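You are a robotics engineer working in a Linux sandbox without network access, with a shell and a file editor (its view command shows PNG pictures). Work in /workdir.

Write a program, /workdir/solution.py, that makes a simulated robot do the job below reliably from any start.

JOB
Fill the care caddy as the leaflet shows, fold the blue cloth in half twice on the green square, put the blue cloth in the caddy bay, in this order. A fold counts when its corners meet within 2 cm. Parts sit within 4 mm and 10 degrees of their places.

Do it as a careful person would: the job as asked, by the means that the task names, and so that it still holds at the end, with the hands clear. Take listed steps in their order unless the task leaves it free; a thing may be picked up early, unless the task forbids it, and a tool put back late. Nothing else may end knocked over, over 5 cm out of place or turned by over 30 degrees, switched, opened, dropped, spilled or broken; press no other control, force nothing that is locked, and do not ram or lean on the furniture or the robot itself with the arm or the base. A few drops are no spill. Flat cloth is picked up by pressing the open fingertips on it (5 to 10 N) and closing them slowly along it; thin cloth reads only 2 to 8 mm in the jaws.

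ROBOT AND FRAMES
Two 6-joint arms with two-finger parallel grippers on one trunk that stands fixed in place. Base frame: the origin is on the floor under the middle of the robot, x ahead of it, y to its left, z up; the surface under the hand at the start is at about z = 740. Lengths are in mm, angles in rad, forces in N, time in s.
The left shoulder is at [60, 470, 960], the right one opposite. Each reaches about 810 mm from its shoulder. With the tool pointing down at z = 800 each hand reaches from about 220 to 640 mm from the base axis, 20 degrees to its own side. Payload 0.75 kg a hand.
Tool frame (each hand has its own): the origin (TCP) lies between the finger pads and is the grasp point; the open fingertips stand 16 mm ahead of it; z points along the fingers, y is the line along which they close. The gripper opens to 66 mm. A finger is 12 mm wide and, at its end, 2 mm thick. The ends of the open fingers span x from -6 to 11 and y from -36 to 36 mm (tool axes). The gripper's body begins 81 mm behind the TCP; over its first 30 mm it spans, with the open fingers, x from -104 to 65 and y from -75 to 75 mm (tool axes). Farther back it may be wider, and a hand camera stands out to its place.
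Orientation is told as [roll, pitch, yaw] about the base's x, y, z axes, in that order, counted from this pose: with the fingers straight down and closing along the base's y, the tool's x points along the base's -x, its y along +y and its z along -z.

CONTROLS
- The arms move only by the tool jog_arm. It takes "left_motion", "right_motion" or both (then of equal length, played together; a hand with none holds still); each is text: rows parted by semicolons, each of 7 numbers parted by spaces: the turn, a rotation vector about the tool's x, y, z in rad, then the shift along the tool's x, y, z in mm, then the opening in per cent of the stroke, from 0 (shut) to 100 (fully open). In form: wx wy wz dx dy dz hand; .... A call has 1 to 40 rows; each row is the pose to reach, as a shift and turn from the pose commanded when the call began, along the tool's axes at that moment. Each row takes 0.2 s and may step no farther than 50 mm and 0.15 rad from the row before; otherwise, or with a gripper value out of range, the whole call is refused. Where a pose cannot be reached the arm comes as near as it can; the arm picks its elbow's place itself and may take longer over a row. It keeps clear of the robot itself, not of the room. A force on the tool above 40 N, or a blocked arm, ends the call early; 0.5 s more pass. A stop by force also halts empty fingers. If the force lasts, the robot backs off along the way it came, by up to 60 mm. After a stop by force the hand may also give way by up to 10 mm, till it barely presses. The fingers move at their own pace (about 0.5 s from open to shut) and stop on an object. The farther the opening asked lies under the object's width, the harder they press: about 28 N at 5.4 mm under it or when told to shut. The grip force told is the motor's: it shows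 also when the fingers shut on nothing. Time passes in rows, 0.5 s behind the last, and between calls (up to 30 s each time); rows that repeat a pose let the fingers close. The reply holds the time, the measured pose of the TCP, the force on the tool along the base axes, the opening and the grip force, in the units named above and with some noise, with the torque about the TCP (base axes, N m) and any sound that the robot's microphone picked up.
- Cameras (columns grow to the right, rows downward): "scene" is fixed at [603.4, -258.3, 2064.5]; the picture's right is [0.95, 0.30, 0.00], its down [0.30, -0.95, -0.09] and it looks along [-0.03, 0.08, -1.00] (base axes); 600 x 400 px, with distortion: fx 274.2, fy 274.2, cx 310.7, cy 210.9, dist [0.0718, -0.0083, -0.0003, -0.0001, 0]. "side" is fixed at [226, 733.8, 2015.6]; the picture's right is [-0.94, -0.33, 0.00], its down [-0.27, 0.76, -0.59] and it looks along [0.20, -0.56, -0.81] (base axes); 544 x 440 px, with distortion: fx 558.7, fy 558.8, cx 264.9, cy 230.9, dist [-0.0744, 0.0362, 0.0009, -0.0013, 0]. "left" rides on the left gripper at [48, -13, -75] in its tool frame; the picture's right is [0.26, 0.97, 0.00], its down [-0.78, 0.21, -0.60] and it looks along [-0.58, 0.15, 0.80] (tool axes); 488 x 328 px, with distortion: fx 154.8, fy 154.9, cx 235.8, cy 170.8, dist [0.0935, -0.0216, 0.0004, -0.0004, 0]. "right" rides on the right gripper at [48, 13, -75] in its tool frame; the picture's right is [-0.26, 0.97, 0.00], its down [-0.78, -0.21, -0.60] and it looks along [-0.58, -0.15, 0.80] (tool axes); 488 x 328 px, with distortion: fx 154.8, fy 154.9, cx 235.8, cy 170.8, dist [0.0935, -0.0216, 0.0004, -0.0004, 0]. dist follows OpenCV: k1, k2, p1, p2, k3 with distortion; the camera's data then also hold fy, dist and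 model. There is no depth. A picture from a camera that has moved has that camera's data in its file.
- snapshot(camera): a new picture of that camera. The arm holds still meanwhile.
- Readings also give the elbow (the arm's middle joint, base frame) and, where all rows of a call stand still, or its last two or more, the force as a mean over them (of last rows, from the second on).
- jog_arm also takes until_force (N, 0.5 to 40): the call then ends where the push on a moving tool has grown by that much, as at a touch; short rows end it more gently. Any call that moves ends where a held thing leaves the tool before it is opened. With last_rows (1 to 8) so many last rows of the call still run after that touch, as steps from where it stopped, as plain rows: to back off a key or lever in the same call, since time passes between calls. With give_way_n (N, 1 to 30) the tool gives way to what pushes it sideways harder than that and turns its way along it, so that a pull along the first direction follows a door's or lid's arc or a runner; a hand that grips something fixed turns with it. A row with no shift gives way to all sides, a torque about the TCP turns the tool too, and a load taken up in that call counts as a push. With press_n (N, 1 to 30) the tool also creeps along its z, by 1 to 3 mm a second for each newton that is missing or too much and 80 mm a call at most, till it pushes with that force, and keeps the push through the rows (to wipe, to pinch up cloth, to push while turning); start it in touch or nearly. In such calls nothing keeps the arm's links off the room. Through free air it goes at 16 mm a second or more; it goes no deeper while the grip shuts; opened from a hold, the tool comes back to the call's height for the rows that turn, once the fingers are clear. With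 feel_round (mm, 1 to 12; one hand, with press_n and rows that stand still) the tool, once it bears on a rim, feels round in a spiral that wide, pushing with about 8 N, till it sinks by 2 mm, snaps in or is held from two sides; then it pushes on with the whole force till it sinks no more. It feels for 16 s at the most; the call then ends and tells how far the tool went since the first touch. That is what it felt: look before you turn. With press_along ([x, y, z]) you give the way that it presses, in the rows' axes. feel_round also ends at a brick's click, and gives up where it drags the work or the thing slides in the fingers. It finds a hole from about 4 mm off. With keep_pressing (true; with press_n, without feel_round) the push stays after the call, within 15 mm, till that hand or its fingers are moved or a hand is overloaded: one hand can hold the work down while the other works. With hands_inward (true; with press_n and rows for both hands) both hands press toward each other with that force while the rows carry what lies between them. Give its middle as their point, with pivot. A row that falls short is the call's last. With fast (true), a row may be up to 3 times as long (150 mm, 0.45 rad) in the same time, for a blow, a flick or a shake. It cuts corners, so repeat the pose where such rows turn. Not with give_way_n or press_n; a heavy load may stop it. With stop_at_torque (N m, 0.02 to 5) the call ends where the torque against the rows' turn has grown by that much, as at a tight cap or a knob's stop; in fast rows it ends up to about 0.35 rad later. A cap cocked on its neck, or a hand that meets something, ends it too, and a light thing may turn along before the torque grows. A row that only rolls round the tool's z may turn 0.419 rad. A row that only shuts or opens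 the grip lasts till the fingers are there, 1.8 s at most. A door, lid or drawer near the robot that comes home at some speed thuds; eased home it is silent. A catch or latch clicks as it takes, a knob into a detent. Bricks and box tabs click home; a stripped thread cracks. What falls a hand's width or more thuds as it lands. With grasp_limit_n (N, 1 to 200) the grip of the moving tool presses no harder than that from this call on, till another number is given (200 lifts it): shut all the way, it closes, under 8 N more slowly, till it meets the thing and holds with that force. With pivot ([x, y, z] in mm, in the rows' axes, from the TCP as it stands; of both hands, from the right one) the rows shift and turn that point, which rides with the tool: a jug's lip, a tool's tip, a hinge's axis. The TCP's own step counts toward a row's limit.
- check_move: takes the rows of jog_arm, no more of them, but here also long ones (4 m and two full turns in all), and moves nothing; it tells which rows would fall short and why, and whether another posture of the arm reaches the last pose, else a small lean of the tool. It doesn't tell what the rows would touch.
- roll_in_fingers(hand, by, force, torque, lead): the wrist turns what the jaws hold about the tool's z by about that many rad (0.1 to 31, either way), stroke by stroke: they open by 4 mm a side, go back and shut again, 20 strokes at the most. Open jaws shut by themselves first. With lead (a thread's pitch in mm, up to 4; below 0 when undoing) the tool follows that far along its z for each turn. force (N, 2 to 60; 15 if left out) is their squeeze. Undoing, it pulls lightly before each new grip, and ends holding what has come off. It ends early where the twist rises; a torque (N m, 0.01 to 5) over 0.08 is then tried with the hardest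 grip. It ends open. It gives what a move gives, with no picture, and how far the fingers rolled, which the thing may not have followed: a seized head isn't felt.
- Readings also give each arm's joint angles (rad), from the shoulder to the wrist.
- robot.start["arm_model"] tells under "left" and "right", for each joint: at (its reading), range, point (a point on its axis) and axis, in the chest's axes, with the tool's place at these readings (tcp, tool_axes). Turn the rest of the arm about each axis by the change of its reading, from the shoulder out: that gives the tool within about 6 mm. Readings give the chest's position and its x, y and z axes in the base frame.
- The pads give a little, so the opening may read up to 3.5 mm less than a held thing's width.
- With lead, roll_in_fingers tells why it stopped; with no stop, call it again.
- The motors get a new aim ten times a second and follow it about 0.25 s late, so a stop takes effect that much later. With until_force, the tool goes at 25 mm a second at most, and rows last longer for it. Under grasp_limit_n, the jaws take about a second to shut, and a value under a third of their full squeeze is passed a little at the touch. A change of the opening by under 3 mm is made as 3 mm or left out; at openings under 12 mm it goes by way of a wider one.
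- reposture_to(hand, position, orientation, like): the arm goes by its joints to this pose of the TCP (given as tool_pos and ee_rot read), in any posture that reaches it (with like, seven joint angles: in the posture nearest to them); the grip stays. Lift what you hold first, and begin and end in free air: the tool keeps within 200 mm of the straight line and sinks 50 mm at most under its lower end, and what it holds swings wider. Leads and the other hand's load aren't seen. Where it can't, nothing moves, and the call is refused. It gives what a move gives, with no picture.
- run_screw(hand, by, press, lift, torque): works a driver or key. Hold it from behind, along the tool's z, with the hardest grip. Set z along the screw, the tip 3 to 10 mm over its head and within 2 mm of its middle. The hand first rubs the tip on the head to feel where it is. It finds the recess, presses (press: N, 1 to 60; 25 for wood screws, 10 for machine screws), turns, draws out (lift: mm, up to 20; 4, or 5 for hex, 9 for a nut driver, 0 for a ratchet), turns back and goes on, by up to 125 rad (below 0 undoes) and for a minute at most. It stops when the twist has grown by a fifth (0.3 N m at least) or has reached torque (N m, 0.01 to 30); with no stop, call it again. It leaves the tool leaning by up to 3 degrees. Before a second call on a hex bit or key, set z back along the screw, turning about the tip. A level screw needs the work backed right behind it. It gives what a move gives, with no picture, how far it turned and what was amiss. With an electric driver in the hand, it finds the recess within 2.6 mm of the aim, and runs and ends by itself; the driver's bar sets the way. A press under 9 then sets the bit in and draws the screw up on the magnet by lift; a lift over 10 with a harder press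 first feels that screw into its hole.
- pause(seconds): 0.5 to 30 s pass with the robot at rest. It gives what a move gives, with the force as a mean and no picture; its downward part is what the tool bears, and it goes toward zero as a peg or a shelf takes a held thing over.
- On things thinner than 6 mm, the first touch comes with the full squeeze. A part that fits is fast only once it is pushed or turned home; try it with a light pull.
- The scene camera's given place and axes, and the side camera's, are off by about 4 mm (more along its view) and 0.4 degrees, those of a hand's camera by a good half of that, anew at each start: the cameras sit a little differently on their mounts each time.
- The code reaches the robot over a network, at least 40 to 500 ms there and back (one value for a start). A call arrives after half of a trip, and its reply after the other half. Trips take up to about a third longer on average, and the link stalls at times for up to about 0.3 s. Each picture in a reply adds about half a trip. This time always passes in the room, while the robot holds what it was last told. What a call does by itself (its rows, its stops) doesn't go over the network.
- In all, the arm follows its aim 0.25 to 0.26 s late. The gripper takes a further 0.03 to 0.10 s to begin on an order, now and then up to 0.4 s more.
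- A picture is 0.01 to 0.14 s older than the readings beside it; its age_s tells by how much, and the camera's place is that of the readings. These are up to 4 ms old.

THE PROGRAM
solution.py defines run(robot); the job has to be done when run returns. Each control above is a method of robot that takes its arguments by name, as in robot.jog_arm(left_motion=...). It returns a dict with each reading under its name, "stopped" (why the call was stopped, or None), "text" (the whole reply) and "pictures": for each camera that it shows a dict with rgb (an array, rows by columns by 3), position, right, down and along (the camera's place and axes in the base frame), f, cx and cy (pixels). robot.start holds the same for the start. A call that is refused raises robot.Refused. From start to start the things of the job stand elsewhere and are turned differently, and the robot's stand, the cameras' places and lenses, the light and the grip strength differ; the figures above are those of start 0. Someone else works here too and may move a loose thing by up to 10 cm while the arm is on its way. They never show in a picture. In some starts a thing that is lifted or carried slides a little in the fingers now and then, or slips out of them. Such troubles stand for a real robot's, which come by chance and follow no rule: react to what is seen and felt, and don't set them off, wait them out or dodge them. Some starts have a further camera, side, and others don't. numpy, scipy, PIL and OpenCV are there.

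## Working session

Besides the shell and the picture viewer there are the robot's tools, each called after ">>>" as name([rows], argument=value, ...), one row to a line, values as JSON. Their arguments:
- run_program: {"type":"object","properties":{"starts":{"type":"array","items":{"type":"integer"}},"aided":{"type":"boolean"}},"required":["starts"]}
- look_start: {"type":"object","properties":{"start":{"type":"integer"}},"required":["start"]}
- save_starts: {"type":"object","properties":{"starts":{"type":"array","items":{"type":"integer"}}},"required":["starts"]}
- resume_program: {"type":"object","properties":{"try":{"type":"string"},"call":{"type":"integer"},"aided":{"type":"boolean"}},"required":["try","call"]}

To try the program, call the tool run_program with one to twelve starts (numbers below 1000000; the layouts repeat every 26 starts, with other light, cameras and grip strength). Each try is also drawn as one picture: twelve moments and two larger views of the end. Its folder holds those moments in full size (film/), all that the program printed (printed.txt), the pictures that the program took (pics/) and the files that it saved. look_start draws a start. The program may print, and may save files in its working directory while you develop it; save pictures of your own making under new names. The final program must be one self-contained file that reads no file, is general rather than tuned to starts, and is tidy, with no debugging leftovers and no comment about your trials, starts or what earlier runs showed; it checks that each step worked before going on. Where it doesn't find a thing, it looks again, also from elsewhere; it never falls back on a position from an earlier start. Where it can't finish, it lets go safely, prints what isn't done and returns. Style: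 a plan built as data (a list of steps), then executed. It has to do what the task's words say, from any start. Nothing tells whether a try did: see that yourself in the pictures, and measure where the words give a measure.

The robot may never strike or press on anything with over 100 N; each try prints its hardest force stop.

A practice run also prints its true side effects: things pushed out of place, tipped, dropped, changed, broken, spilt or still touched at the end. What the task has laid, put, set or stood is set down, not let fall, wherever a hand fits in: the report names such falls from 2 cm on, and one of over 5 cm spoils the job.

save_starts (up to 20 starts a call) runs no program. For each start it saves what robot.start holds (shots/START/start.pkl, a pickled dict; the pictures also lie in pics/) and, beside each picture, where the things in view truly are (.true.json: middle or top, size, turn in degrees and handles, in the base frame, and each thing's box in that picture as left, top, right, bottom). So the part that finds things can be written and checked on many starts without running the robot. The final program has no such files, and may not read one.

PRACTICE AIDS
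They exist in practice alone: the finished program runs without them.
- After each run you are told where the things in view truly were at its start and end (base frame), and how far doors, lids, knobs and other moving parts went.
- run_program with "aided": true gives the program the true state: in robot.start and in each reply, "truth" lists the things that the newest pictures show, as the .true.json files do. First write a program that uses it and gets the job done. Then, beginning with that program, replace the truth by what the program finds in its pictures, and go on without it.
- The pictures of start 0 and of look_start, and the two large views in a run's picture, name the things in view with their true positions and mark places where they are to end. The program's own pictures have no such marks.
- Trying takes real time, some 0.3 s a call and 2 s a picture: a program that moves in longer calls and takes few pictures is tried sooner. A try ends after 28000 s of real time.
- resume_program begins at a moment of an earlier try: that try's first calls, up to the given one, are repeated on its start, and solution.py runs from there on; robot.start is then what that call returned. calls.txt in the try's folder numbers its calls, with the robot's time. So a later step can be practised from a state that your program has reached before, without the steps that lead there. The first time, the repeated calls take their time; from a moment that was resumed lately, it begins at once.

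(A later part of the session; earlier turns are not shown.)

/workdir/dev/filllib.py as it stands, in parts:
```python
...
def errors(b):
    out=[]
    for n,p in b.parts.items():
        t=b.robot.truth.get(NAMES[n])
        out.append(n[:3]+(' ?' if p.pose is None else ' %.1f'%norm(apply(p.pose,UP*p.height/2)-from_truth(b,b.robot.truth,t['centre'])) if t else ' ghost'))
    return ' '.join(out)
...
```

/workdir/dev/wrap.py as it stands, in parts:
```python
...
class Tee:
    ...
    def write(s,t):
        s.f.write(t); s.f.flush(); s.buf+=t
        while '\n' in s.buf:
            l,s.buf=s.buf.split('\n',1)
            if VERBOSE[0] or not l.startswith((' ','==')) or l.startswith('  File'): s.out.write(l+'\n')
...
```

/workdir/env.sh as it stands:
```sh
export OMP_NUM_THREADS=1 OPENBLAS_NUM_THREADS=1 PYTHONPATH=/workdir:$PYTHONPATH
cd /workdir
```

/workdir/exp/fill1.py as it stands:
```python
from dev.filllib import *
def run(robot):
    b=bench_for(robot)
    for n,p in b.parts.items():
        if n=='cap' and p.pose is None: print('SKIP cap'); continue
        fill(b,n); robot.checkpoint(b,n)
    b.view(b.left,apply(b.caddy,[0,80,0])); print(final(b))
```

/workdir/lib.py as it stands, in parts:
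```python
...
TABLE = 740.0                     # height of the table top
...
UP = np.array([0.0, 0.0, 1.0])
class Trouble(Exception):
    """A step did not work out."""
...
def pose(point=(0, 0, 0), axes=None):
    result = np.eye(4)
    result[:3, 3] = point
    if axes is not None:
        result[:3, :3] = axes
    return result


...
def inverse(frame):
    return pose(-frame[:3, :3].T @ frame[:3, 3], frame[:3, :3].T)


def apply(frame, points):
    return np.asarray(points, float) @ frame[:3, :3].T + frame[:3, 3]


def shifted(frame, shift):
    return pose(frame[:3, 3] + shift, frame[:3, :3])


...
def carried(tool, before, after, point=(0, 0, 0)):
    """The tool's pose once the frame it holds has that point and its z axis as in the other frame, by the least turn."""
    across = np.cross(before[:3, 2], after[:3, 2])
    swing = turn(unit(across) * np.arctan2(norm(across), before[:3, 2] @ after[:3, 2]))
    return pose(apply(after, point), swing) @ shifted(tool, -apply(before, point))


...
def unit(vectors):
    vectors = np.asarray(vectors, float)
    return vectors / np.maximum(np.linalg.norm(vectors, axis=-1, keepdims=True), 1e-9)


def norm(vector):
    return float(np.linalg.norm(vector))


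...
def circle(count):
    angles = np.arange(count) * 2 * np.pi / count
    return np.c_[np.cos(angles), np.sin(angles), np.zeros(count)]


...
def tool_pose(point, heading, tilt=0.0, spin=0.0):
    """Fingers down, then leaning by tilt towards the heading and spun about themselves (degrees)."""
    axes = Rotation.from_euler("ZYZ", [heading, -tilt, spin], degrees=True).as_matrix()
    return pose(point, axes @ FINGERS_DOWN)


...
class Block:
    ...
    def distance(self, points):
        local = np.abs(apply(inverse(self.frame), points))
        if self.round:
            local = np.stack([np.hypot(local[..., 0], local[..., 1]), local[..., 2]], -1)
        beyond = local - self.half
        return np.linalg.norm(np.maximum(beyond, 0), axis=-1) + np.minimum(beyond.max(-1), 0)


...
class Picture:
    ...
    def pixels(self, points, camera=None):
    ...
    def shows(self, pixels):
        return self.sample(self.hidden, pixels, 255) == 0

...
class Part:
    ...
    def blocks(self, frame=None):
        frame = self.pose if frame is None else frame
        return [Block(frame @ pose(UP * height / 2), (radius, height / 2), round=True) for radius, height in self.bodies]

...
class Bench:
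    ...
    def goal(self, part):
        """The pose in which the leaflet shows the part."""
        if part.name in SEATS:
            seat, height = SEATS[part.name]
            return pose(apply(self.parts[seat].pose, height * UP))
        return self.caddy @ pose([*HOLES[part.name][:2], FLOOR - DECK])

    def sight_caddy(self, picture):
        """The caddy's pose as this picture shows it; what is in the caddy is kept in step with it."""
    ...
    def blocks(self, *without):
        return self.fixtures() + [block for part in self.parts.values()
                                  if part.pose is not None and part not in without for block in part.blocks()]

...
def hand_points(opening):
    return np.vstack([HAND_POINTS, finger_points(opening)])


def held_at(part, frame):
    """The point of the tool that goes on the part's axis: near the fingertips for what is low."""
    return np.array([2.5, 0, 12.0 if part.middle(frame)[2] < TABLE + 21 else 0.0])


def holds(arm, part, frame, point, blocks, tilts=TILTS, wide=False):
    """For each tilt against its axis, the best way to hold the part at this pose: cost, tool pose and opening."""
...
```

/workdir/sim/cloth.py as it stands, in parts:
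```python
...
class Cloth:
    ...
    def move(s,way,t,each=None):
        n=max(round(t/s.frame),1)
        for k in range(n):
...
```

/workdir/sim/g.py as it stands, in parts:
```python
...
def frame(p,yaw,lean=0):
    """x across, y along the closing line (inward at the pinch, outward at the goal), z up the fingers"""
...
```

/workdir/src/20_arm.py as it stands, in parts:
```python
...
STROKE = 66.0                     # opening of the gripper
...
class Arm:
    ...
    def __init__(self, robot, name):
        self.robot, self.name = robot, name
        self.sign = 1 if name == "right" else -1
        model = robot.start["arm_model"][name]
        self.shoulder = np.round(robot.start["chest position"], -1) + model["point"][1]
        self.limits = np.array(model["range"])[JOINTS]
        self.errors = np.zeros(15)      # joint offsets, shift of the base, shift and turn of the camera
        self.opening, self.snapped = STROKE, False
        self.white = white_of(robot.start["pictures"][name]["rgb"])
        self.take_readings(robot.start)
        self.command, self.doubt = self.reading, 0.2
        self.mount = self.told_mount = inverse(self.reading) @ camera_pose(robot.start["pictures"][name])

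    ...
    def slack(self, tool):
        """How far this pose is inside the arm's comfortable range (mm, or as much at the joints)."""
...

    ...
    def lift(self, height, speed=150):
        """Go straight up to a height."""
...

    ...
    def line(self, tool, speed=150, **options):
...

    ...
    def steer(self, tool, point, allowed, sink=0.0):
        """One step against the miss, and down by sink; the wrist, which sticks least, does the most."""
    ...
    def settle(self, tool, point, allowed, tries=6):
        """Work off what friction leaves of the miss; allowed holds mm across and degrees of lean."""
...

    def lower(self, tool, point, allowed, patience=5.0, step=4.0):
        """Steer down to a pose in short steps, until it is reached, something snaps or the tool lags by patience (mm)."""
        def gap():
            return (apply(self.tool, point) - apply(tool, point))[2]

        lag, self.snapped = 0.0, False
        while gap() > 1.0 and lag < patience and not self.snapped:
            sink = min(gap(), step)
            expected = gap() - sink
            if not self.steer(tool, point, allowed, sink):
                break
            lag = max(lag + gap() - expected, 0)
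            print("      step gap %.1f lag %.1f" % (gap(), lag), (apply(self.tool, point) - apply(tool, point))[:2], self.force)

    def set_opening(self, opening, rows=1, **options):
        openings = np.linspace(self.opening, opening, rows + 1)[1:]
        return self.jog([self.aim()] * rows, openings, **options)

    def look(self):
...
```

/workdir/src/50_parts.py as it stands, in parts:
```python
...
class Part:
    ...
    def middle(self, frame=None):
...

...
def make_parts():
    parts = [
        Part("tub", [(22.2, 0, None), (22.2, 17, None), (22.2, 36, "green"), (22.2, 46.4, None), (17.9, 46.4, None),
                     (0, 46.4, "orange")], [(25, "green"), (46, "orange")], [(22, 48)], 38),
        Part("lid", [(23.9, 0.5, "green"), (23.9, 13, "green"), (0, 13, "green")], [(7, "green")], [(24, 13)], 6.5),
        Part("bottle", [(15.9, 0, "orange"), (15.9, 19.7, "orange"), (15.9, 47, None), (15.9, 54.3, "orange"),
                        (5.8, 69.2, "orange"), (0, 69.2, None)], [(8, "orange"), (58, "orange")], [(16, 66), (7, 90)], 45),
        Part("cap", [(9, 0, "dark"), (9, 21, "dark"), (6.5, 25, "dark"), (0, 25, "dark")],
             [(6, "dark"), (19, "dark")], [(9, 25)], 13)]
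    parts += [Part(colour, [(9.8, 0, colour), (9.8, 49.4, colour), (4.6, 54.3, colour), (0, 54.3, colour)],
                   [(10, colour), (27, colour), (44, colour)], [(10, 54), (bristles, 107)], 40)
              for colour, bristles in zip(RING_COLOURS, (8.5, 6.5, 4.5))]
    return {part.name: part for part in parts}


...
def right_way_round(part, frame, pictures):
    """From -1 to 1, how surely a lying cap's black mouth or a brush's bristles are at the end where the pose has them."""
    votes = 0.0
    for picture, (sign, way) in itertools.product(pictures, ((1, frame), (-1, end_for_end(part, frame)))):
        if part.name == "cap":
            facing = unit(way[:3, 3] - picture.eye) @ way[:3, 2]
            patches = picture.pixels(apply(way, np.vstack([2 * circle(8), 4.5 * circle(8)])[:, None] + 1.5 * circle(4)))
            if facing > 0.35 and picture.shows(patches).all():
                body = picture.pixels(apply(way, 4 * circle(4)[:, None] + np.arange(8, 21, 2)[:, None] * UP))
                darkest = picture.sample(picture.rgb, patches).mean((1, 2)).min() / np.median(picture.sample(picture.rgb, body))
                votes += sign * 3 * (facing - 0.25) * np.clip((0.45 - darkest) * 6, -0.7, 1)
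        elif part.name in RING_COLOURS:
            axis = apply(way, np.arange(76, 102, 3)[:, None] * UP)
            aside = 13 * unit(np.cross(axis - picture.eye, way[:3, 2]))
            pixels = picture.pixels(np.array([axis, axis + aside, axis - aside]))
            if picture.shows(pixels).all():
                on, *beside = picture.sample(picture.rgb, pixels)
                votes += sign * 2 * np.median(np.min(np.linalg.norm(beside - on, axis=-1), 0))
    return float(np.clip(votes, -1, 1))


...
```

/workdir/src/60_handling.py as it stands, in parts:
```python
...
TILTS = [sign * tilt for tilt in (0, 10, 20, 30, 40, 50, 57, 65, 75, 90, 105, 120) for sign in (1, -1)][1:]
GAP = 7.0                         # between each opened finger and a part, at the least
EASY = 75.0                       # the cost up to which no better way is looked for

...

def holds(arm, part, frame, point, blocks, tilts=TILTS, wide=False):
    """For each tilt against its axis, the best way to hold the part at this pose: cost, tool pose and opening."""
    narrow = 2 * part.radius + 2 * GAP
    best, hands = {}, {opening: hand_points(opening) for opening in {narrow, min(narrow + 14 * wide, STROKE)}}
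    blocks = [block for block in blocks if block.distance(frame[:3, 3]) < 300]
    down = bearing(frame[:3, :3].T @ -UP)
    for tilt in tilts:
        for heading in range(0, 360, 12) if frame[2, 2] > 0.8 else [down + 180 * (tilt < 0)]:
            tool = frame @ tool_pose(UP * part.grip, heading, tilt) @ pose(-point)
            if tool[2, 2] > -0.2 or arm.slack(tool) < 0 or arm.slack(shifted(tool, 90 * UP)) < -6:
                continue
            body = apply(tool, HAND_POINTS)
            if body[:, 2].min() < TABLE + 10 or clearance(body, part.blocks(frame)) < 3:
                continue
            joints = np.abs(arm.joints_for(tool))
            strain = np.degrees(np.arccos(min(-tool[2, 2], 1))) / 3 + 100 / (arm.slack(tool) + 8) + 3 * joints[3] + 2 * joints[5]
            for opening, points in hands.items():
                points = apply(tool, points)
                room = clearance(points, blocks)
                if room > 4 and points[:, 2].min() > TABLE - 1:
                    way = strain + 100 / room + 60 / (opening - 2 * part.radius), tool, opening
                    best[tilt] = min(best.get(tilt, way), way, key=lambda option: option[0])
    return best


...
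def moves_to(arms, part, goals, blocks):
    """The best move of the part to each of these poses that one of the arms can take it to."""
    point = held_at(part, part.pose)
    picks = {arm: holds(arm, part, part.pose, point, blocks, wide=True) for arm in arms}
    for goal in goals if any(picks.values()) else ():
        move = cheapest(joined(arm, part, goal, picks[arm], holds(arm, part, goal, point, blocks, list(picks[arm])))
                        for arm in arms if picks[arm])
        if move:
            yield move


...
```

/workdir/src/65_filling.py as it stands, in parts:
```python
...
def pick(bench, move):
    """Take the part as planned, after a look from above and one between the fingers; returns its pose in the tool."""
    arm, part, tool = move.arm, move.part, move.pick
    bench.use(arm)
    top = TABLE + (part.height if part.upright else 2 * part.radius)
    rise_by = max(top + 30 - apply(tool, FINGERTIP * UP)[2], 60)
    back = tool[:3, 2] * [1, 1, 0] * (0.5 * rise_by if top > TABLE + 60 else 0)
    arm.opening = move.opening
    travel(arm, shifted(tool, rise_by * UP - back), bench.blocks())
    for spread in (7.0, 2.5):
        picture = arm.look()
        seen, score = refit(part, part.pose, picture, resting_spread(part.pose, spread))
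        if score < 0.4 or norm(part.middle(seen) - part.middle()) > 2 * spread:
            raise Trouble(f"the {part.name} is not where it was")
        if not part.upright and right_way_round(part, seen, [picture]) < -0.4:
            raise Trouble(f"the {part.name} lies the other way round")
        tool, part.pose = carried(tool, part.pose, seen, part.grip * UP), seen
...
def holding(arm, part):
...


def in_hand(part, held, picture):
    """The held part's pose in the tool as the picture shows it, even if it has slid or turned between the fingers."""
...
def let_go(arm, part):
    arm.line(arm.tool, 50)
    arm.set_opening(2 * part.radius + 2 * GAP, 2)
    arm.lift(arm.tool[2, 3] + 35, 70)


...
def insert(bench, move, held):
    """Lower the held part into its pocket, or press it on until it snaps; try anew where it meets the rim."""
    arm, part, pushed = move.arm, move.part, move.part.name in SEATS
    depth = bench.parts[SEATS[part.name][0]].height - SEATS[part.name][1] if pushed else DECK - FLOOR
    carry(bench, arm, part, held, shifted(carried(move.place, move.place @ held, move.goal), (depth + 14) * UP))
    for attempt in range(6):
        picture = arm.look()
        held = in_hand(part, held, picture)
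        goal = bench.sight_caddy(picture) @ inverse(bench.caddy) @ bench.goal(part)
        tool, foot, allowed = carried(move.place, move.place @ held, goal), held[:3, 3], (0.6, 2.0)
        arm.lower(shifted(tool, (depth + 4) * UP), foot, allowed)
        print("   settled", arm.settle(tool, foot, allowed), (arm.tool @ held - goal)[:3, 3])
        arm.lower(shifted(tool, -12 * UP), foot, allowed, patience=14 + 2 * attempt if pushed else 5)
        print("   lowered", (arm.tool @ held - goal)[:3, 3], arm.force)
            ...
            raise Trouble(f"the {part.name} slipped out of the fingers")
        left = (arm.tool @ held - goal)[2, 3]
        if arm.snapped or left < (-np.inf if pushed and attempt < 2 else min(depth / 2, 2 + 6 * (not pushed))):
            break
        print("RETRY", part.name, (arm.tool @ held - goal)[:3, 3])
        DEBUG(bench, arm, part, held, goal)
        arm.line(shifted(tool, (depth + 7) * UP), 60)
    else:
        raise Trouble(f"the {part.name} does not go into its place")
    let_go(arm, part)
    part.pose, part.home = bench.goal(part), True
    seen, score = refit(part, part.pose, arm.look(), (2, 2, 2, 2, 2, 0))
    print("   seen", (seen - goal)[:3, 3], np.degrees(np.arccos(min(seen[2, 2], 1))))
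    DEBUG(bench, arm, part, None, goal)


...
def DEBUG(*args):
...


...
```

View /workdir/v/a.png

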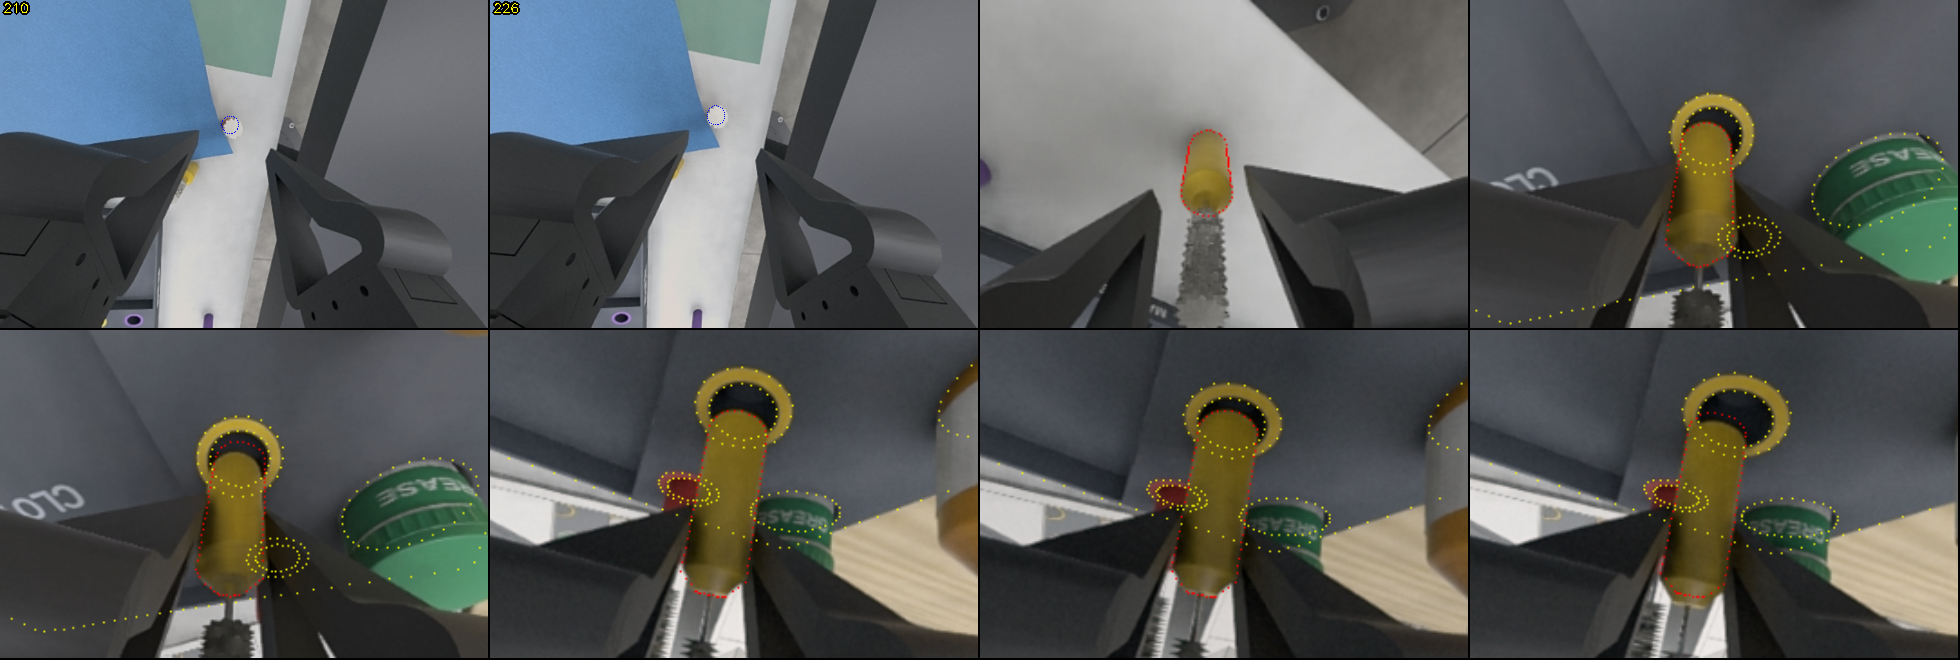

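```bash
cd /workdir; . ./env.sh; cat > t.py <<'E'
from dev.logpics import *
b=ck('043_start6',254); part=b.parts['red']; arm=b.left; frame=b.goal(part); blocks=b.blocks(part); point=held_at(part,part.pose)
print(frame[:3,3],np.degrees(arm.errors[:6]),arm.errors[6:9], holds(arm,part,frame,point,blocks).keys())
pts=hand_points(34)
for grip in (40,45):
  for tilt in (20,25,30,35,40,50,-30,-40):
    row=[]
    for heading in range(0,360,6):
        tool=frame@tool_pose(UP*grip,heading,tilt)@pose(-point)
        s=arm.slack(tool); s2=arm.slack(shifted(tool,90*UP))
        if s>-3 and s2>-12:
            P=apply(tool,pts); d=[k.distance(P).min() for k in blocks]; k=int(np.argmin(d))
            row.append((round(min(d),1),heading,round(s),round(s2),k,pts[blocks[k].distance(P).argmin()].round().tolist()))
    print(grip,tilt,sorted(row,reverse=True)[:3])
print([(k,x.frame[:3,3].round().tolist()) for k,x in enumerate(blocks)])
E
python t.py
```

```text
[620.9 108.8 744. ] [ 1.4  0.4 -0.6 -1.1 -2.  -0.5] [-4.   3.2 -0.4] dict_keys([])
40 20 []
40 25 [(np.float64(1.4), 318, -3, -7, 6, [19.0, 33.0, -21.0]), (np.float64(-1.2), 336, -2, -7, 6, [19.0, 33.0, -21.0]), (np.float64(-1.2), 330, -1, -6, 6, [19.0, 33.0, -21.0])]
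40 30 [(np.float64(3.4), 300, -1, -3, 6, [21.0, 19.0, -28.0]), (np.float64(2.1), 306, 4, 2, 6, [21.0, 19.0, -28.0]), (np.float64(2.0), 312, 7, 6, 6, [21.0, 19.0, -28.0])]
40 35 [(np.float64(3.2), 6, -3, -1, 6, [2.0, 31.0, -13.0]), (np.float64(1.9), 294, 1, 4, 6, [25.0, 20.0, -34.0]), (np.float64(1.6), 300, 7, 11, 6, [21.0, 19.0, -28.0])]
40 40 [(np.float64(3.2), 6, 3, 11, 6, [2.0, 31.0, -13.0]), (np.float64(1.7), 0, 10, 19, 6, [19.0, 33.0, -21.0]), (np.float64(0.6), 288, 0, 6, 6, [29.0, 20.0, -40.0])]
40 50 [(np.float64(0.6), 0, 14, 39, 6, [2.0, 33.0, -21.0]), (np.float64(-0.4), 6, 8, 30, 9, [27.0, 60.0, -102.0]), (np.float64(-1.5), 354, 20, 44, 6, [21.0, 36.0, -28.0])]
40 -30 [(np.float64(2.4), 120, 2, 1, 6, [-17.0, -19.0, -28.0]), (np.float64(1.5), 180, -2, -2, 6, [-15.0, -33.0, -21.0]), (np.float64(1.5), 132, 10, 11, 6, [-17.0, -19.0, -28.0])]
40 -40 [(np.float64(2.7), 186, 4, 14, 6, [2.0, -33.0, -21.0]), (np.float64(2.0), 180, 11, 23, 6, [-15.0, -33.0, -21.0]), (np.float64(0.8), 108, 1, 9, 9, [-25.0, 75.0, -92.0])]
45 20 []
45 25 [(np.float64(4.0), 318, -2, -8, 6, [19.0, 33.0, -21.0]), (np.float64(3.4), 324, 0, -7, 6, [17.0, 31.0, -13.0]), (np.float64(1.0), 330, 0, -7, 6, [17.0, 31.0, -13.0])]
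45 30 [(np.float64(7.5), 300, 0, -3, 6, [21.0, 19.0, -28.0]), (np.float64(6.3), 306, 5, 2, 6, [19.0, 19.0, -21.0]), (np.float64(4.6), 312, 8, 5, 6, [19.0, 33.0, -21.0])]
45 35 [(np.float64(6.1), 294, 3, 3, 6, [21.0, 19.0, -28.0]), (np.float64(4.6), 300, 9, 10, 6, [21.0, 19.0, -28.0]), (np.float64(4.5), 6, -1, -1, 6, [2.0, 31.0, -13.0])]
45 40 [(np.float64(4.0), 6, 5, 10, 6, [2.0, 31.0, -13.0]), (np.float64(3.8), 288, 1, 6, 6, [25.0, 20.0, -34.0]), (np.float64(3.6), 294, 8, 15, 6, [25.0, 20.0, -34.0])]
45 50 [(np.float64(1.9), 0, 16, 40, 6, [19.0, 33.0, -21.0]), (np.float64(-0.4), 6, 9, 30, 9, [27.0, 60.0, -102.0]), (np.float64(-1.9), 354, 21, 46, 6, [19.0, 33.0, -21.0])]
45 -30 [(np.float64(6.8), 120, 3, 1, 6, [-17.0, -19.0, -28.0]), (np.float64(5.5), 126, 8, 6, 6, [-15.0, -19.0, -21.0]), (np.float64(3.8), 132, 11, 10, 6, [-15.0, -33.0, -21.0])]
45 -40 [(np.float64(3.8), 186, 6, 13, 6, [2.0, -31.0, -13.0]), (np.float64(3.3), 192, -3, 3, 9, [-25.0, -75.0, -92.0]), (np.float64(2.8), 114, 10, 18, 6, [-17.0, -19.0, -28.0])]
[(0, [0.0, 0.0, 600.0]), (1, [60.0, 470.0, 900.0]), (2, [60.0, -470.0, 900.0]), (3, [830.0, -54.0, 828.0]), (4, [560.0, 49.0, 750.0]), (5, [607.0, 166.0, 768.0]), (6, [607.0, 166.0, 790.0]), (7, [517.0, 168.0, 777.0]), (8, [517.0, 168.0, 789.0]), (9, [517.0, 168.0, 826.0]), (10, [465.0, -301.0, 769.0]), (11, [465.0, -300.0, 796.0]), (12, [432.0, -17.0, 767.0]), (13, [432.0, -17.0, 794.0])]
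```

```bash
cd /workdir; . ./env.sh; python - <<'E'
s=open('src/20_arm.py').read()
s=s.replace('''        self.opening, self.snapped = STROKE, False
''','''        self.opening, self.snapped = STROKE, False
        self.drag = 4.0                 # what friction alone reads as an upward force while the tool sinks
''')
a=s.index('    def lower(self'); b=s.index('    def set_opening')
s=s[:a]+'''    def lower(self, tool, point, allowed, push=4.0, step=4.0):
        """Steer down to a pose in short steps, until it is reached, something snaps or it takes more than push (N)."""
        def gap():
            return (apply(self.tool, point) - apply(tool, point))[2]

        for _ in range(int(gap() / step + push / 2) + 6):
            before = gap()
            if before < 1.0 or self.snapped or not self.steer(tool, point, allowed, min(before, step)):
                return
            print("      step gap %.1f drag %.1f" % (gap(), self.drag), (apply(self.tool, point) - apply(tool, point))[:2], self.force)
            if before - gap() > 0.6 * step:
                self.drag += 0.25 * np.clip(self.force[2] - self.drag, -2, 2)
            elif self.force[2] > self.drag + push:
                return

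'''+s[b:]
open('src/20_arm.py','w').write(s)

s=open('src/50_parts.py').read()
s=s.replace('[(10, 54), (bristles, 107)], 40)','[(10, 54), (bristles, 107)], 45)')
s=s.replace('''            if facing > 0.35 and picture.shows(patches).all():
                body = picture.pixels(apply(way, 4 * circle(4)[:, None] + np.arange(8, 21, 2)[:, None] * UP))
''','''            body = picture.pixels(apply(way, 4 * circle(4)[:, None] + np.arange(8, 21, 2)[:, None] * UP))
            if facing > 0.35 and picture.shows(patches).all() and picture.shows(body).all():
''')
open('src/50_parts.py','w').write(s)

s=open('src/60_handling.py').read()
s=s.replace('''GAP = 7.0                         # between each opened finger and a part, at the least
''','''PICK_GAPS, RELEASE_GAP = (6.5, 14.0), 4.5         # between each opened finger and a part
''')
s=s.replace('tilts=TILTS, wide=False):','tilts=TILTS, gaps=(RELEASE_GAP,)):')
s=s.replace('''    narrow = 2 * part.radius + 2 * GAP
    best, hands = {}, {opening: hand_points(opening) for opening in {narrow, min(narrow + 14 * wide, STROKE)}}
''','''    best, hands = {}, {opening: hand_points(opening) for opening in np.minimum(2 * (part.radius + np.array(gaps)), STROKE)}
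''')
s=s.replace('wide=True','gaps=PICK_GAPS').replace('60 / (opening - 2 * part.radius), tool, opening','60 / (opening - 2 * part.radius + 3), tool, opening')
open('src/60_handling.py','w').write(s)

s=open('src/65_filling.py').read()
s=s.replace('''    back = tool[:3, 2] * [1, 1, 0] * (0.5 * rise_by if top > TABLE + 60 else 0)
''','''    eye = (apply(tool, arm.mount[:3, 3]) - part.middle()) * [1, 1, 0]
    back = unit(eye) * max(-0.5 * rise_by * unit(eye) @ tool[:3, 2], 55 - norm(eye), 0) * (top > TABLE + 60)
''').replace("rise_by * UP - back","rise_by * UP + back")
s=s.replace('''    arm.line(arm.tool, 50)
    arm.set_opening(2 * part.radius + 2 * GAP, 2)
''','''    arm.snapped = False
    arm.line(arm.tool, 50)
    arm.set_opening(2 * (part.radius + RELEASE_GAP), 2)
''')
a=s.index('    for attempt in range(6):'); b=s.index('    else:\n        raise Trouble(f"the {part.name} does not go')
s=s[:a]+'''    for attempt in range(7):
        picture = arm.look()
        held = in_hand(part, held, picture)
        goal = bench.sight_caddy(picture) @ inverse(bench.caddy) @ bench.goal(part)
        tool, foot, allowed = carried(move.place, move.place @ held, goal), held[:3, 3], (0.6, 2.0)

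        def short():
            return (arm.tool @ held - goal)[2, 3]

        arm.lower(shifted(tool, (depth + 5) * UP), foot, allowed)
        print("   settled", arm.settle(tool, foot, allowed, tries=4), (arm.tool @ held - goal)[:3, 3])
        arm.lower(shifted(tool, -12 * UP), foot, allowed)
        print("   lowered", (arm.tool @ held - goal)[:3, 3], arm.force)
        if attempt >= 4 and short() > 0.65 * depth:
            arm.set_opening(0, 2, press_n=5, feel_round=4, press_along=list(-arm.tool[2, :3].round(4)))
            print("FELT", (arm.tool @ held - goal)[:3, 3], arm.force)
        if pushed and (short() < 0.65 * depth or attempt >= 2):
            arm.lower(shifted(tool, -12 * UP), foot, allowed, push=17 + 2 * attempt)
            print("   pushed", (arm.tool @ held - goal)[:3, 3], arm.force)
        if not holding(arm, part):
            raise Trouble(f"the {part.name} slipped out of the fingers")
        if arm.snapped or (short() < depth / 2 and (not pushed or attempt >= 3)):
            break
        print("RETRY", part.name, (arm.tool @ held - goal)[:3, 3])
        DEBUG(bench, arm, part, held, goal)
        arm.lift(tool[2, 3] + depth + 16, 60)
'''+s[b:]
open('src/65_filling.py','w').write(s)
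E
python build.py exp/fill1.py; cat dev/t_plan.py | head -30; time python dev/t_plan.py 2>&1 | cut -c1-170
```

```text
from dev.t_parts import *
import json
def bench_of(s):
    st=pickle.load(open(f'/workdir/shots/{s}/start.pkl','rb')); T={}
    class Rb: start=st
    for f in glob.glob(f'/workdir/shots/{s}/pics/*.true.json'): T.update({t['name']:t for t in json.load(open(f))['things']})
    b=Bench(Rb); b.caddy=flat_pose(*T['care caddy']['centre'][:2],0,DECK); b.leaflet=leaflet_block(b.caddy); rng=np.random.default_rng(s+seed)
    for n,p in b.parts.items():
        t=T.get(NAMES[n]) or dict(centre=[400,b.caddy[1,3]-200,0],tilt=90,yaw=0)
        F=lying_pose(p,t['yaw']-90 if n!='cap' else rng.uniform(0,360)) if t['tilt']>45 else np.eye(4)
        p.pose=shifted(F,np.r_[t['centre'][:2],TABLE]-centre(p,F)*[1,1,0])
    return b
def tilt_of(m,F,T): z=F[:3,:3].T@T[:3,2]; return np.degrees(np.arccos(-z[2]))*np.sign((F[:3,:3].T@T[:3,0])[2]*-1+1e-9)
seed=int(sys.argv[1]) if len(sys.argv)>1 else 0
if __name__=='__main__':
  for s in range(26):
    b=bench_of(s); out=[]; t0=time.time()
    for n,p in b.parts.items():
        for k in range(5):
            try: m=next_move(b,p)
            except Trouble: out.append(n+' FAIL'); p.pose=b.goal(p); p.home=True; break
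            home=norm(m.goal-b.goal(m.part))<1e-6
            out.append('%s%s%s %.0f/%.0f'%('' if home else m.arm.name[0].upper()+('^' if m.goal[2,2]>.5 else '_'),m.part.name[:3],'' if m.part is p else '!',tilt_of(m,m.part.pose,m.pick),m.cost)); m.part.pose=m.goal
            if home: p.home=True; break
    print(s,', '.join(out),'%.0fs'%(time.time()-t0))
/workdir/dev/t_plan.py:13: RuntimeWarning: invalid value encountered in arccos
  def tilt_of(m,F,T): z=F[:3,:3].T@T[:3,2]; return np.degrees(np.arccos(-z[2]))*np.sign((F[:3,:3].T@T[:3,0])[2]*-1+1e-9)
0 tub 0/31, lid 0/27, bot 10/38, R_cap -75/83, cap -65/69, red 0/29, yel 40/59, pur 0/24 3s
1 tub 0/31, lid 0/32, bot 0/21, L_cap -75/81, cap 75/67, red 30/68, yel 10/32, pur 0/24 5s
2 tub 0/32, lid 0/30, bot nan/21, cap -65/69, red 10/35, yel 30/50, pur 30/50 3s
3 tub 10/43, lid 10/38, R^bot 0/45, bot 0/22, R_cap 75/81, cap -65/68, red 30/72, R^yel 0/50, yel 10/34, pur 20/47 6s
4 tub 0/33, lid 0/28, R^bot -10/52, bot 0/20, L_cap 90/70, cap 75/70, red -40/73, R^yel 57/70, yel 0/22, pur 30/51 5s
5 tub 0/31, lid 0/31, bot 20/51, R^cap -40/71, cap 0/25, red 10/34, R^yel 0/44, yel 0/24, pur 0/23 6s
6 tub -10/53, lid 20/46, bot 0/24, R^cap 50/76, cap 0/27, red 30/69, R^yel 10/53, yel 10/34, pur 10/39 5s
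7 tub 10/42, lid 10/37, bot 0/22, L^red! -30/57, R_cap -90/77, cap -65/68, red -20/44, R^yel 10/52, yel 10/29, pur 10/31 6s
8 tub 0/35, lid 0/34, bot -40/74, cap 75/75, red 20/38, yel 30/56, pur 30/49 2s
9 tub nan/31, lid 10/42, bot 0/24, R^cap 50/76, cap 0/27, red 0/29, yel 10/42, pur 0/31 5s
10 tub 10/44, lid 10/37, bot 10/30, R_cap 90/75, cap 75/71, red 30/59, R^yel 0/50, yel 10/34, R^pur 0/44, pur 0/24 6s
11 tub 0/31, lid 0/33, bot 0/21, R_cap 105/88, L_cap 105/80, cap 75/69, red 30/54, yel 30/49, pur 0/21 4s
12 tub 0/35, lid 10/39, R^bot 0/44, bot 0/21, L_cap -90/75, cap -65/69, red 20/39, yel 40/68, R^pur 0/44, pur 0/23 6s
13 tub 0/31, lid 0/31, bot 0/21, R^cap -40/73, cap 0/26, red 20/52, R^yel 0/44, yel 0/22, pur 30/50 5s
14 tub 0/33, lid 0/29, R^bot 10/50, bot 0/21, cap 75/68, R^red 10/54, red 10/32, yel 30/55, pur 0/22 6s
15 tub 0/31, lid 0/30, bot 0/20, R_cap -105/82, cap -65/69, red 30/56, yel 30/53, pur 30/51 3s
16 tub nan/32, lid 0/30, bot 0/20, R_cap 90/75, cap -65/68, L^yel! -30/53, R_red 90/74, red -50/65, yel 0/21, pur 20/42 5s
17 tub 0/31, lid 0/30, bot 0/21, R^cap 50/72, cap 0/25, red 20/42, yel -40/69, pur 0/26 5s
18 tub 0/31, lid 0/33, bot 10/35, L_cap -90/75, cap 75/71, red -20/63, R^yel 0/44, yel 0/21, pur 0/28 5s
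19 tub -10/53, lid 20/43, bot 40/62, R_cap 90/74, cap -65/70, R^red 0/62, red 30/57, R^yel 0/49, yel 10/33, R^pur 0/44, pur 0/23 6s
20 tub 0/31, lid 0/30, R^bot 0/47, bot 0/21, cap 50/73, red 10/32, yel -30/66, pur 30/52 5s
21 tub 0/32, lid 0/30, bot 0/21, L^yel! -20/41, R_cap 90/74, cap -65/68, R^red nan/49, red 10/32, yel 0/21, pur 30/52 7s
22 tub 0/33, lid 0/33, R^bot 0/45, bot 0/21, R_cap 105/84, cap -65/68, red 40/67, R^yel nan/44, yel 0/24, pur 10/41 7s
23 tub 0/31, lid 0/30, R^bot 0/46, bot 0/21, L_cap 90/77, cap -65/71, red 10/36, yel 20/47, pur 0/25 6s
24 tub 0/32, lid nan/30, bot 0/23, R_cap 105/79, cap -65/68, red 10/42, R^yel 0/45, yel 0/22, pur 10/35 5s
25 tub 0/30, lid 0/30, bot 40/74, L^pur! -10/35, R_cap 90/75, cap -65/68, red 10/33, yel 30/48, pur 0/22 4s
real	2m13.086s
user	2m12.532s
sys	0m0.112s
```

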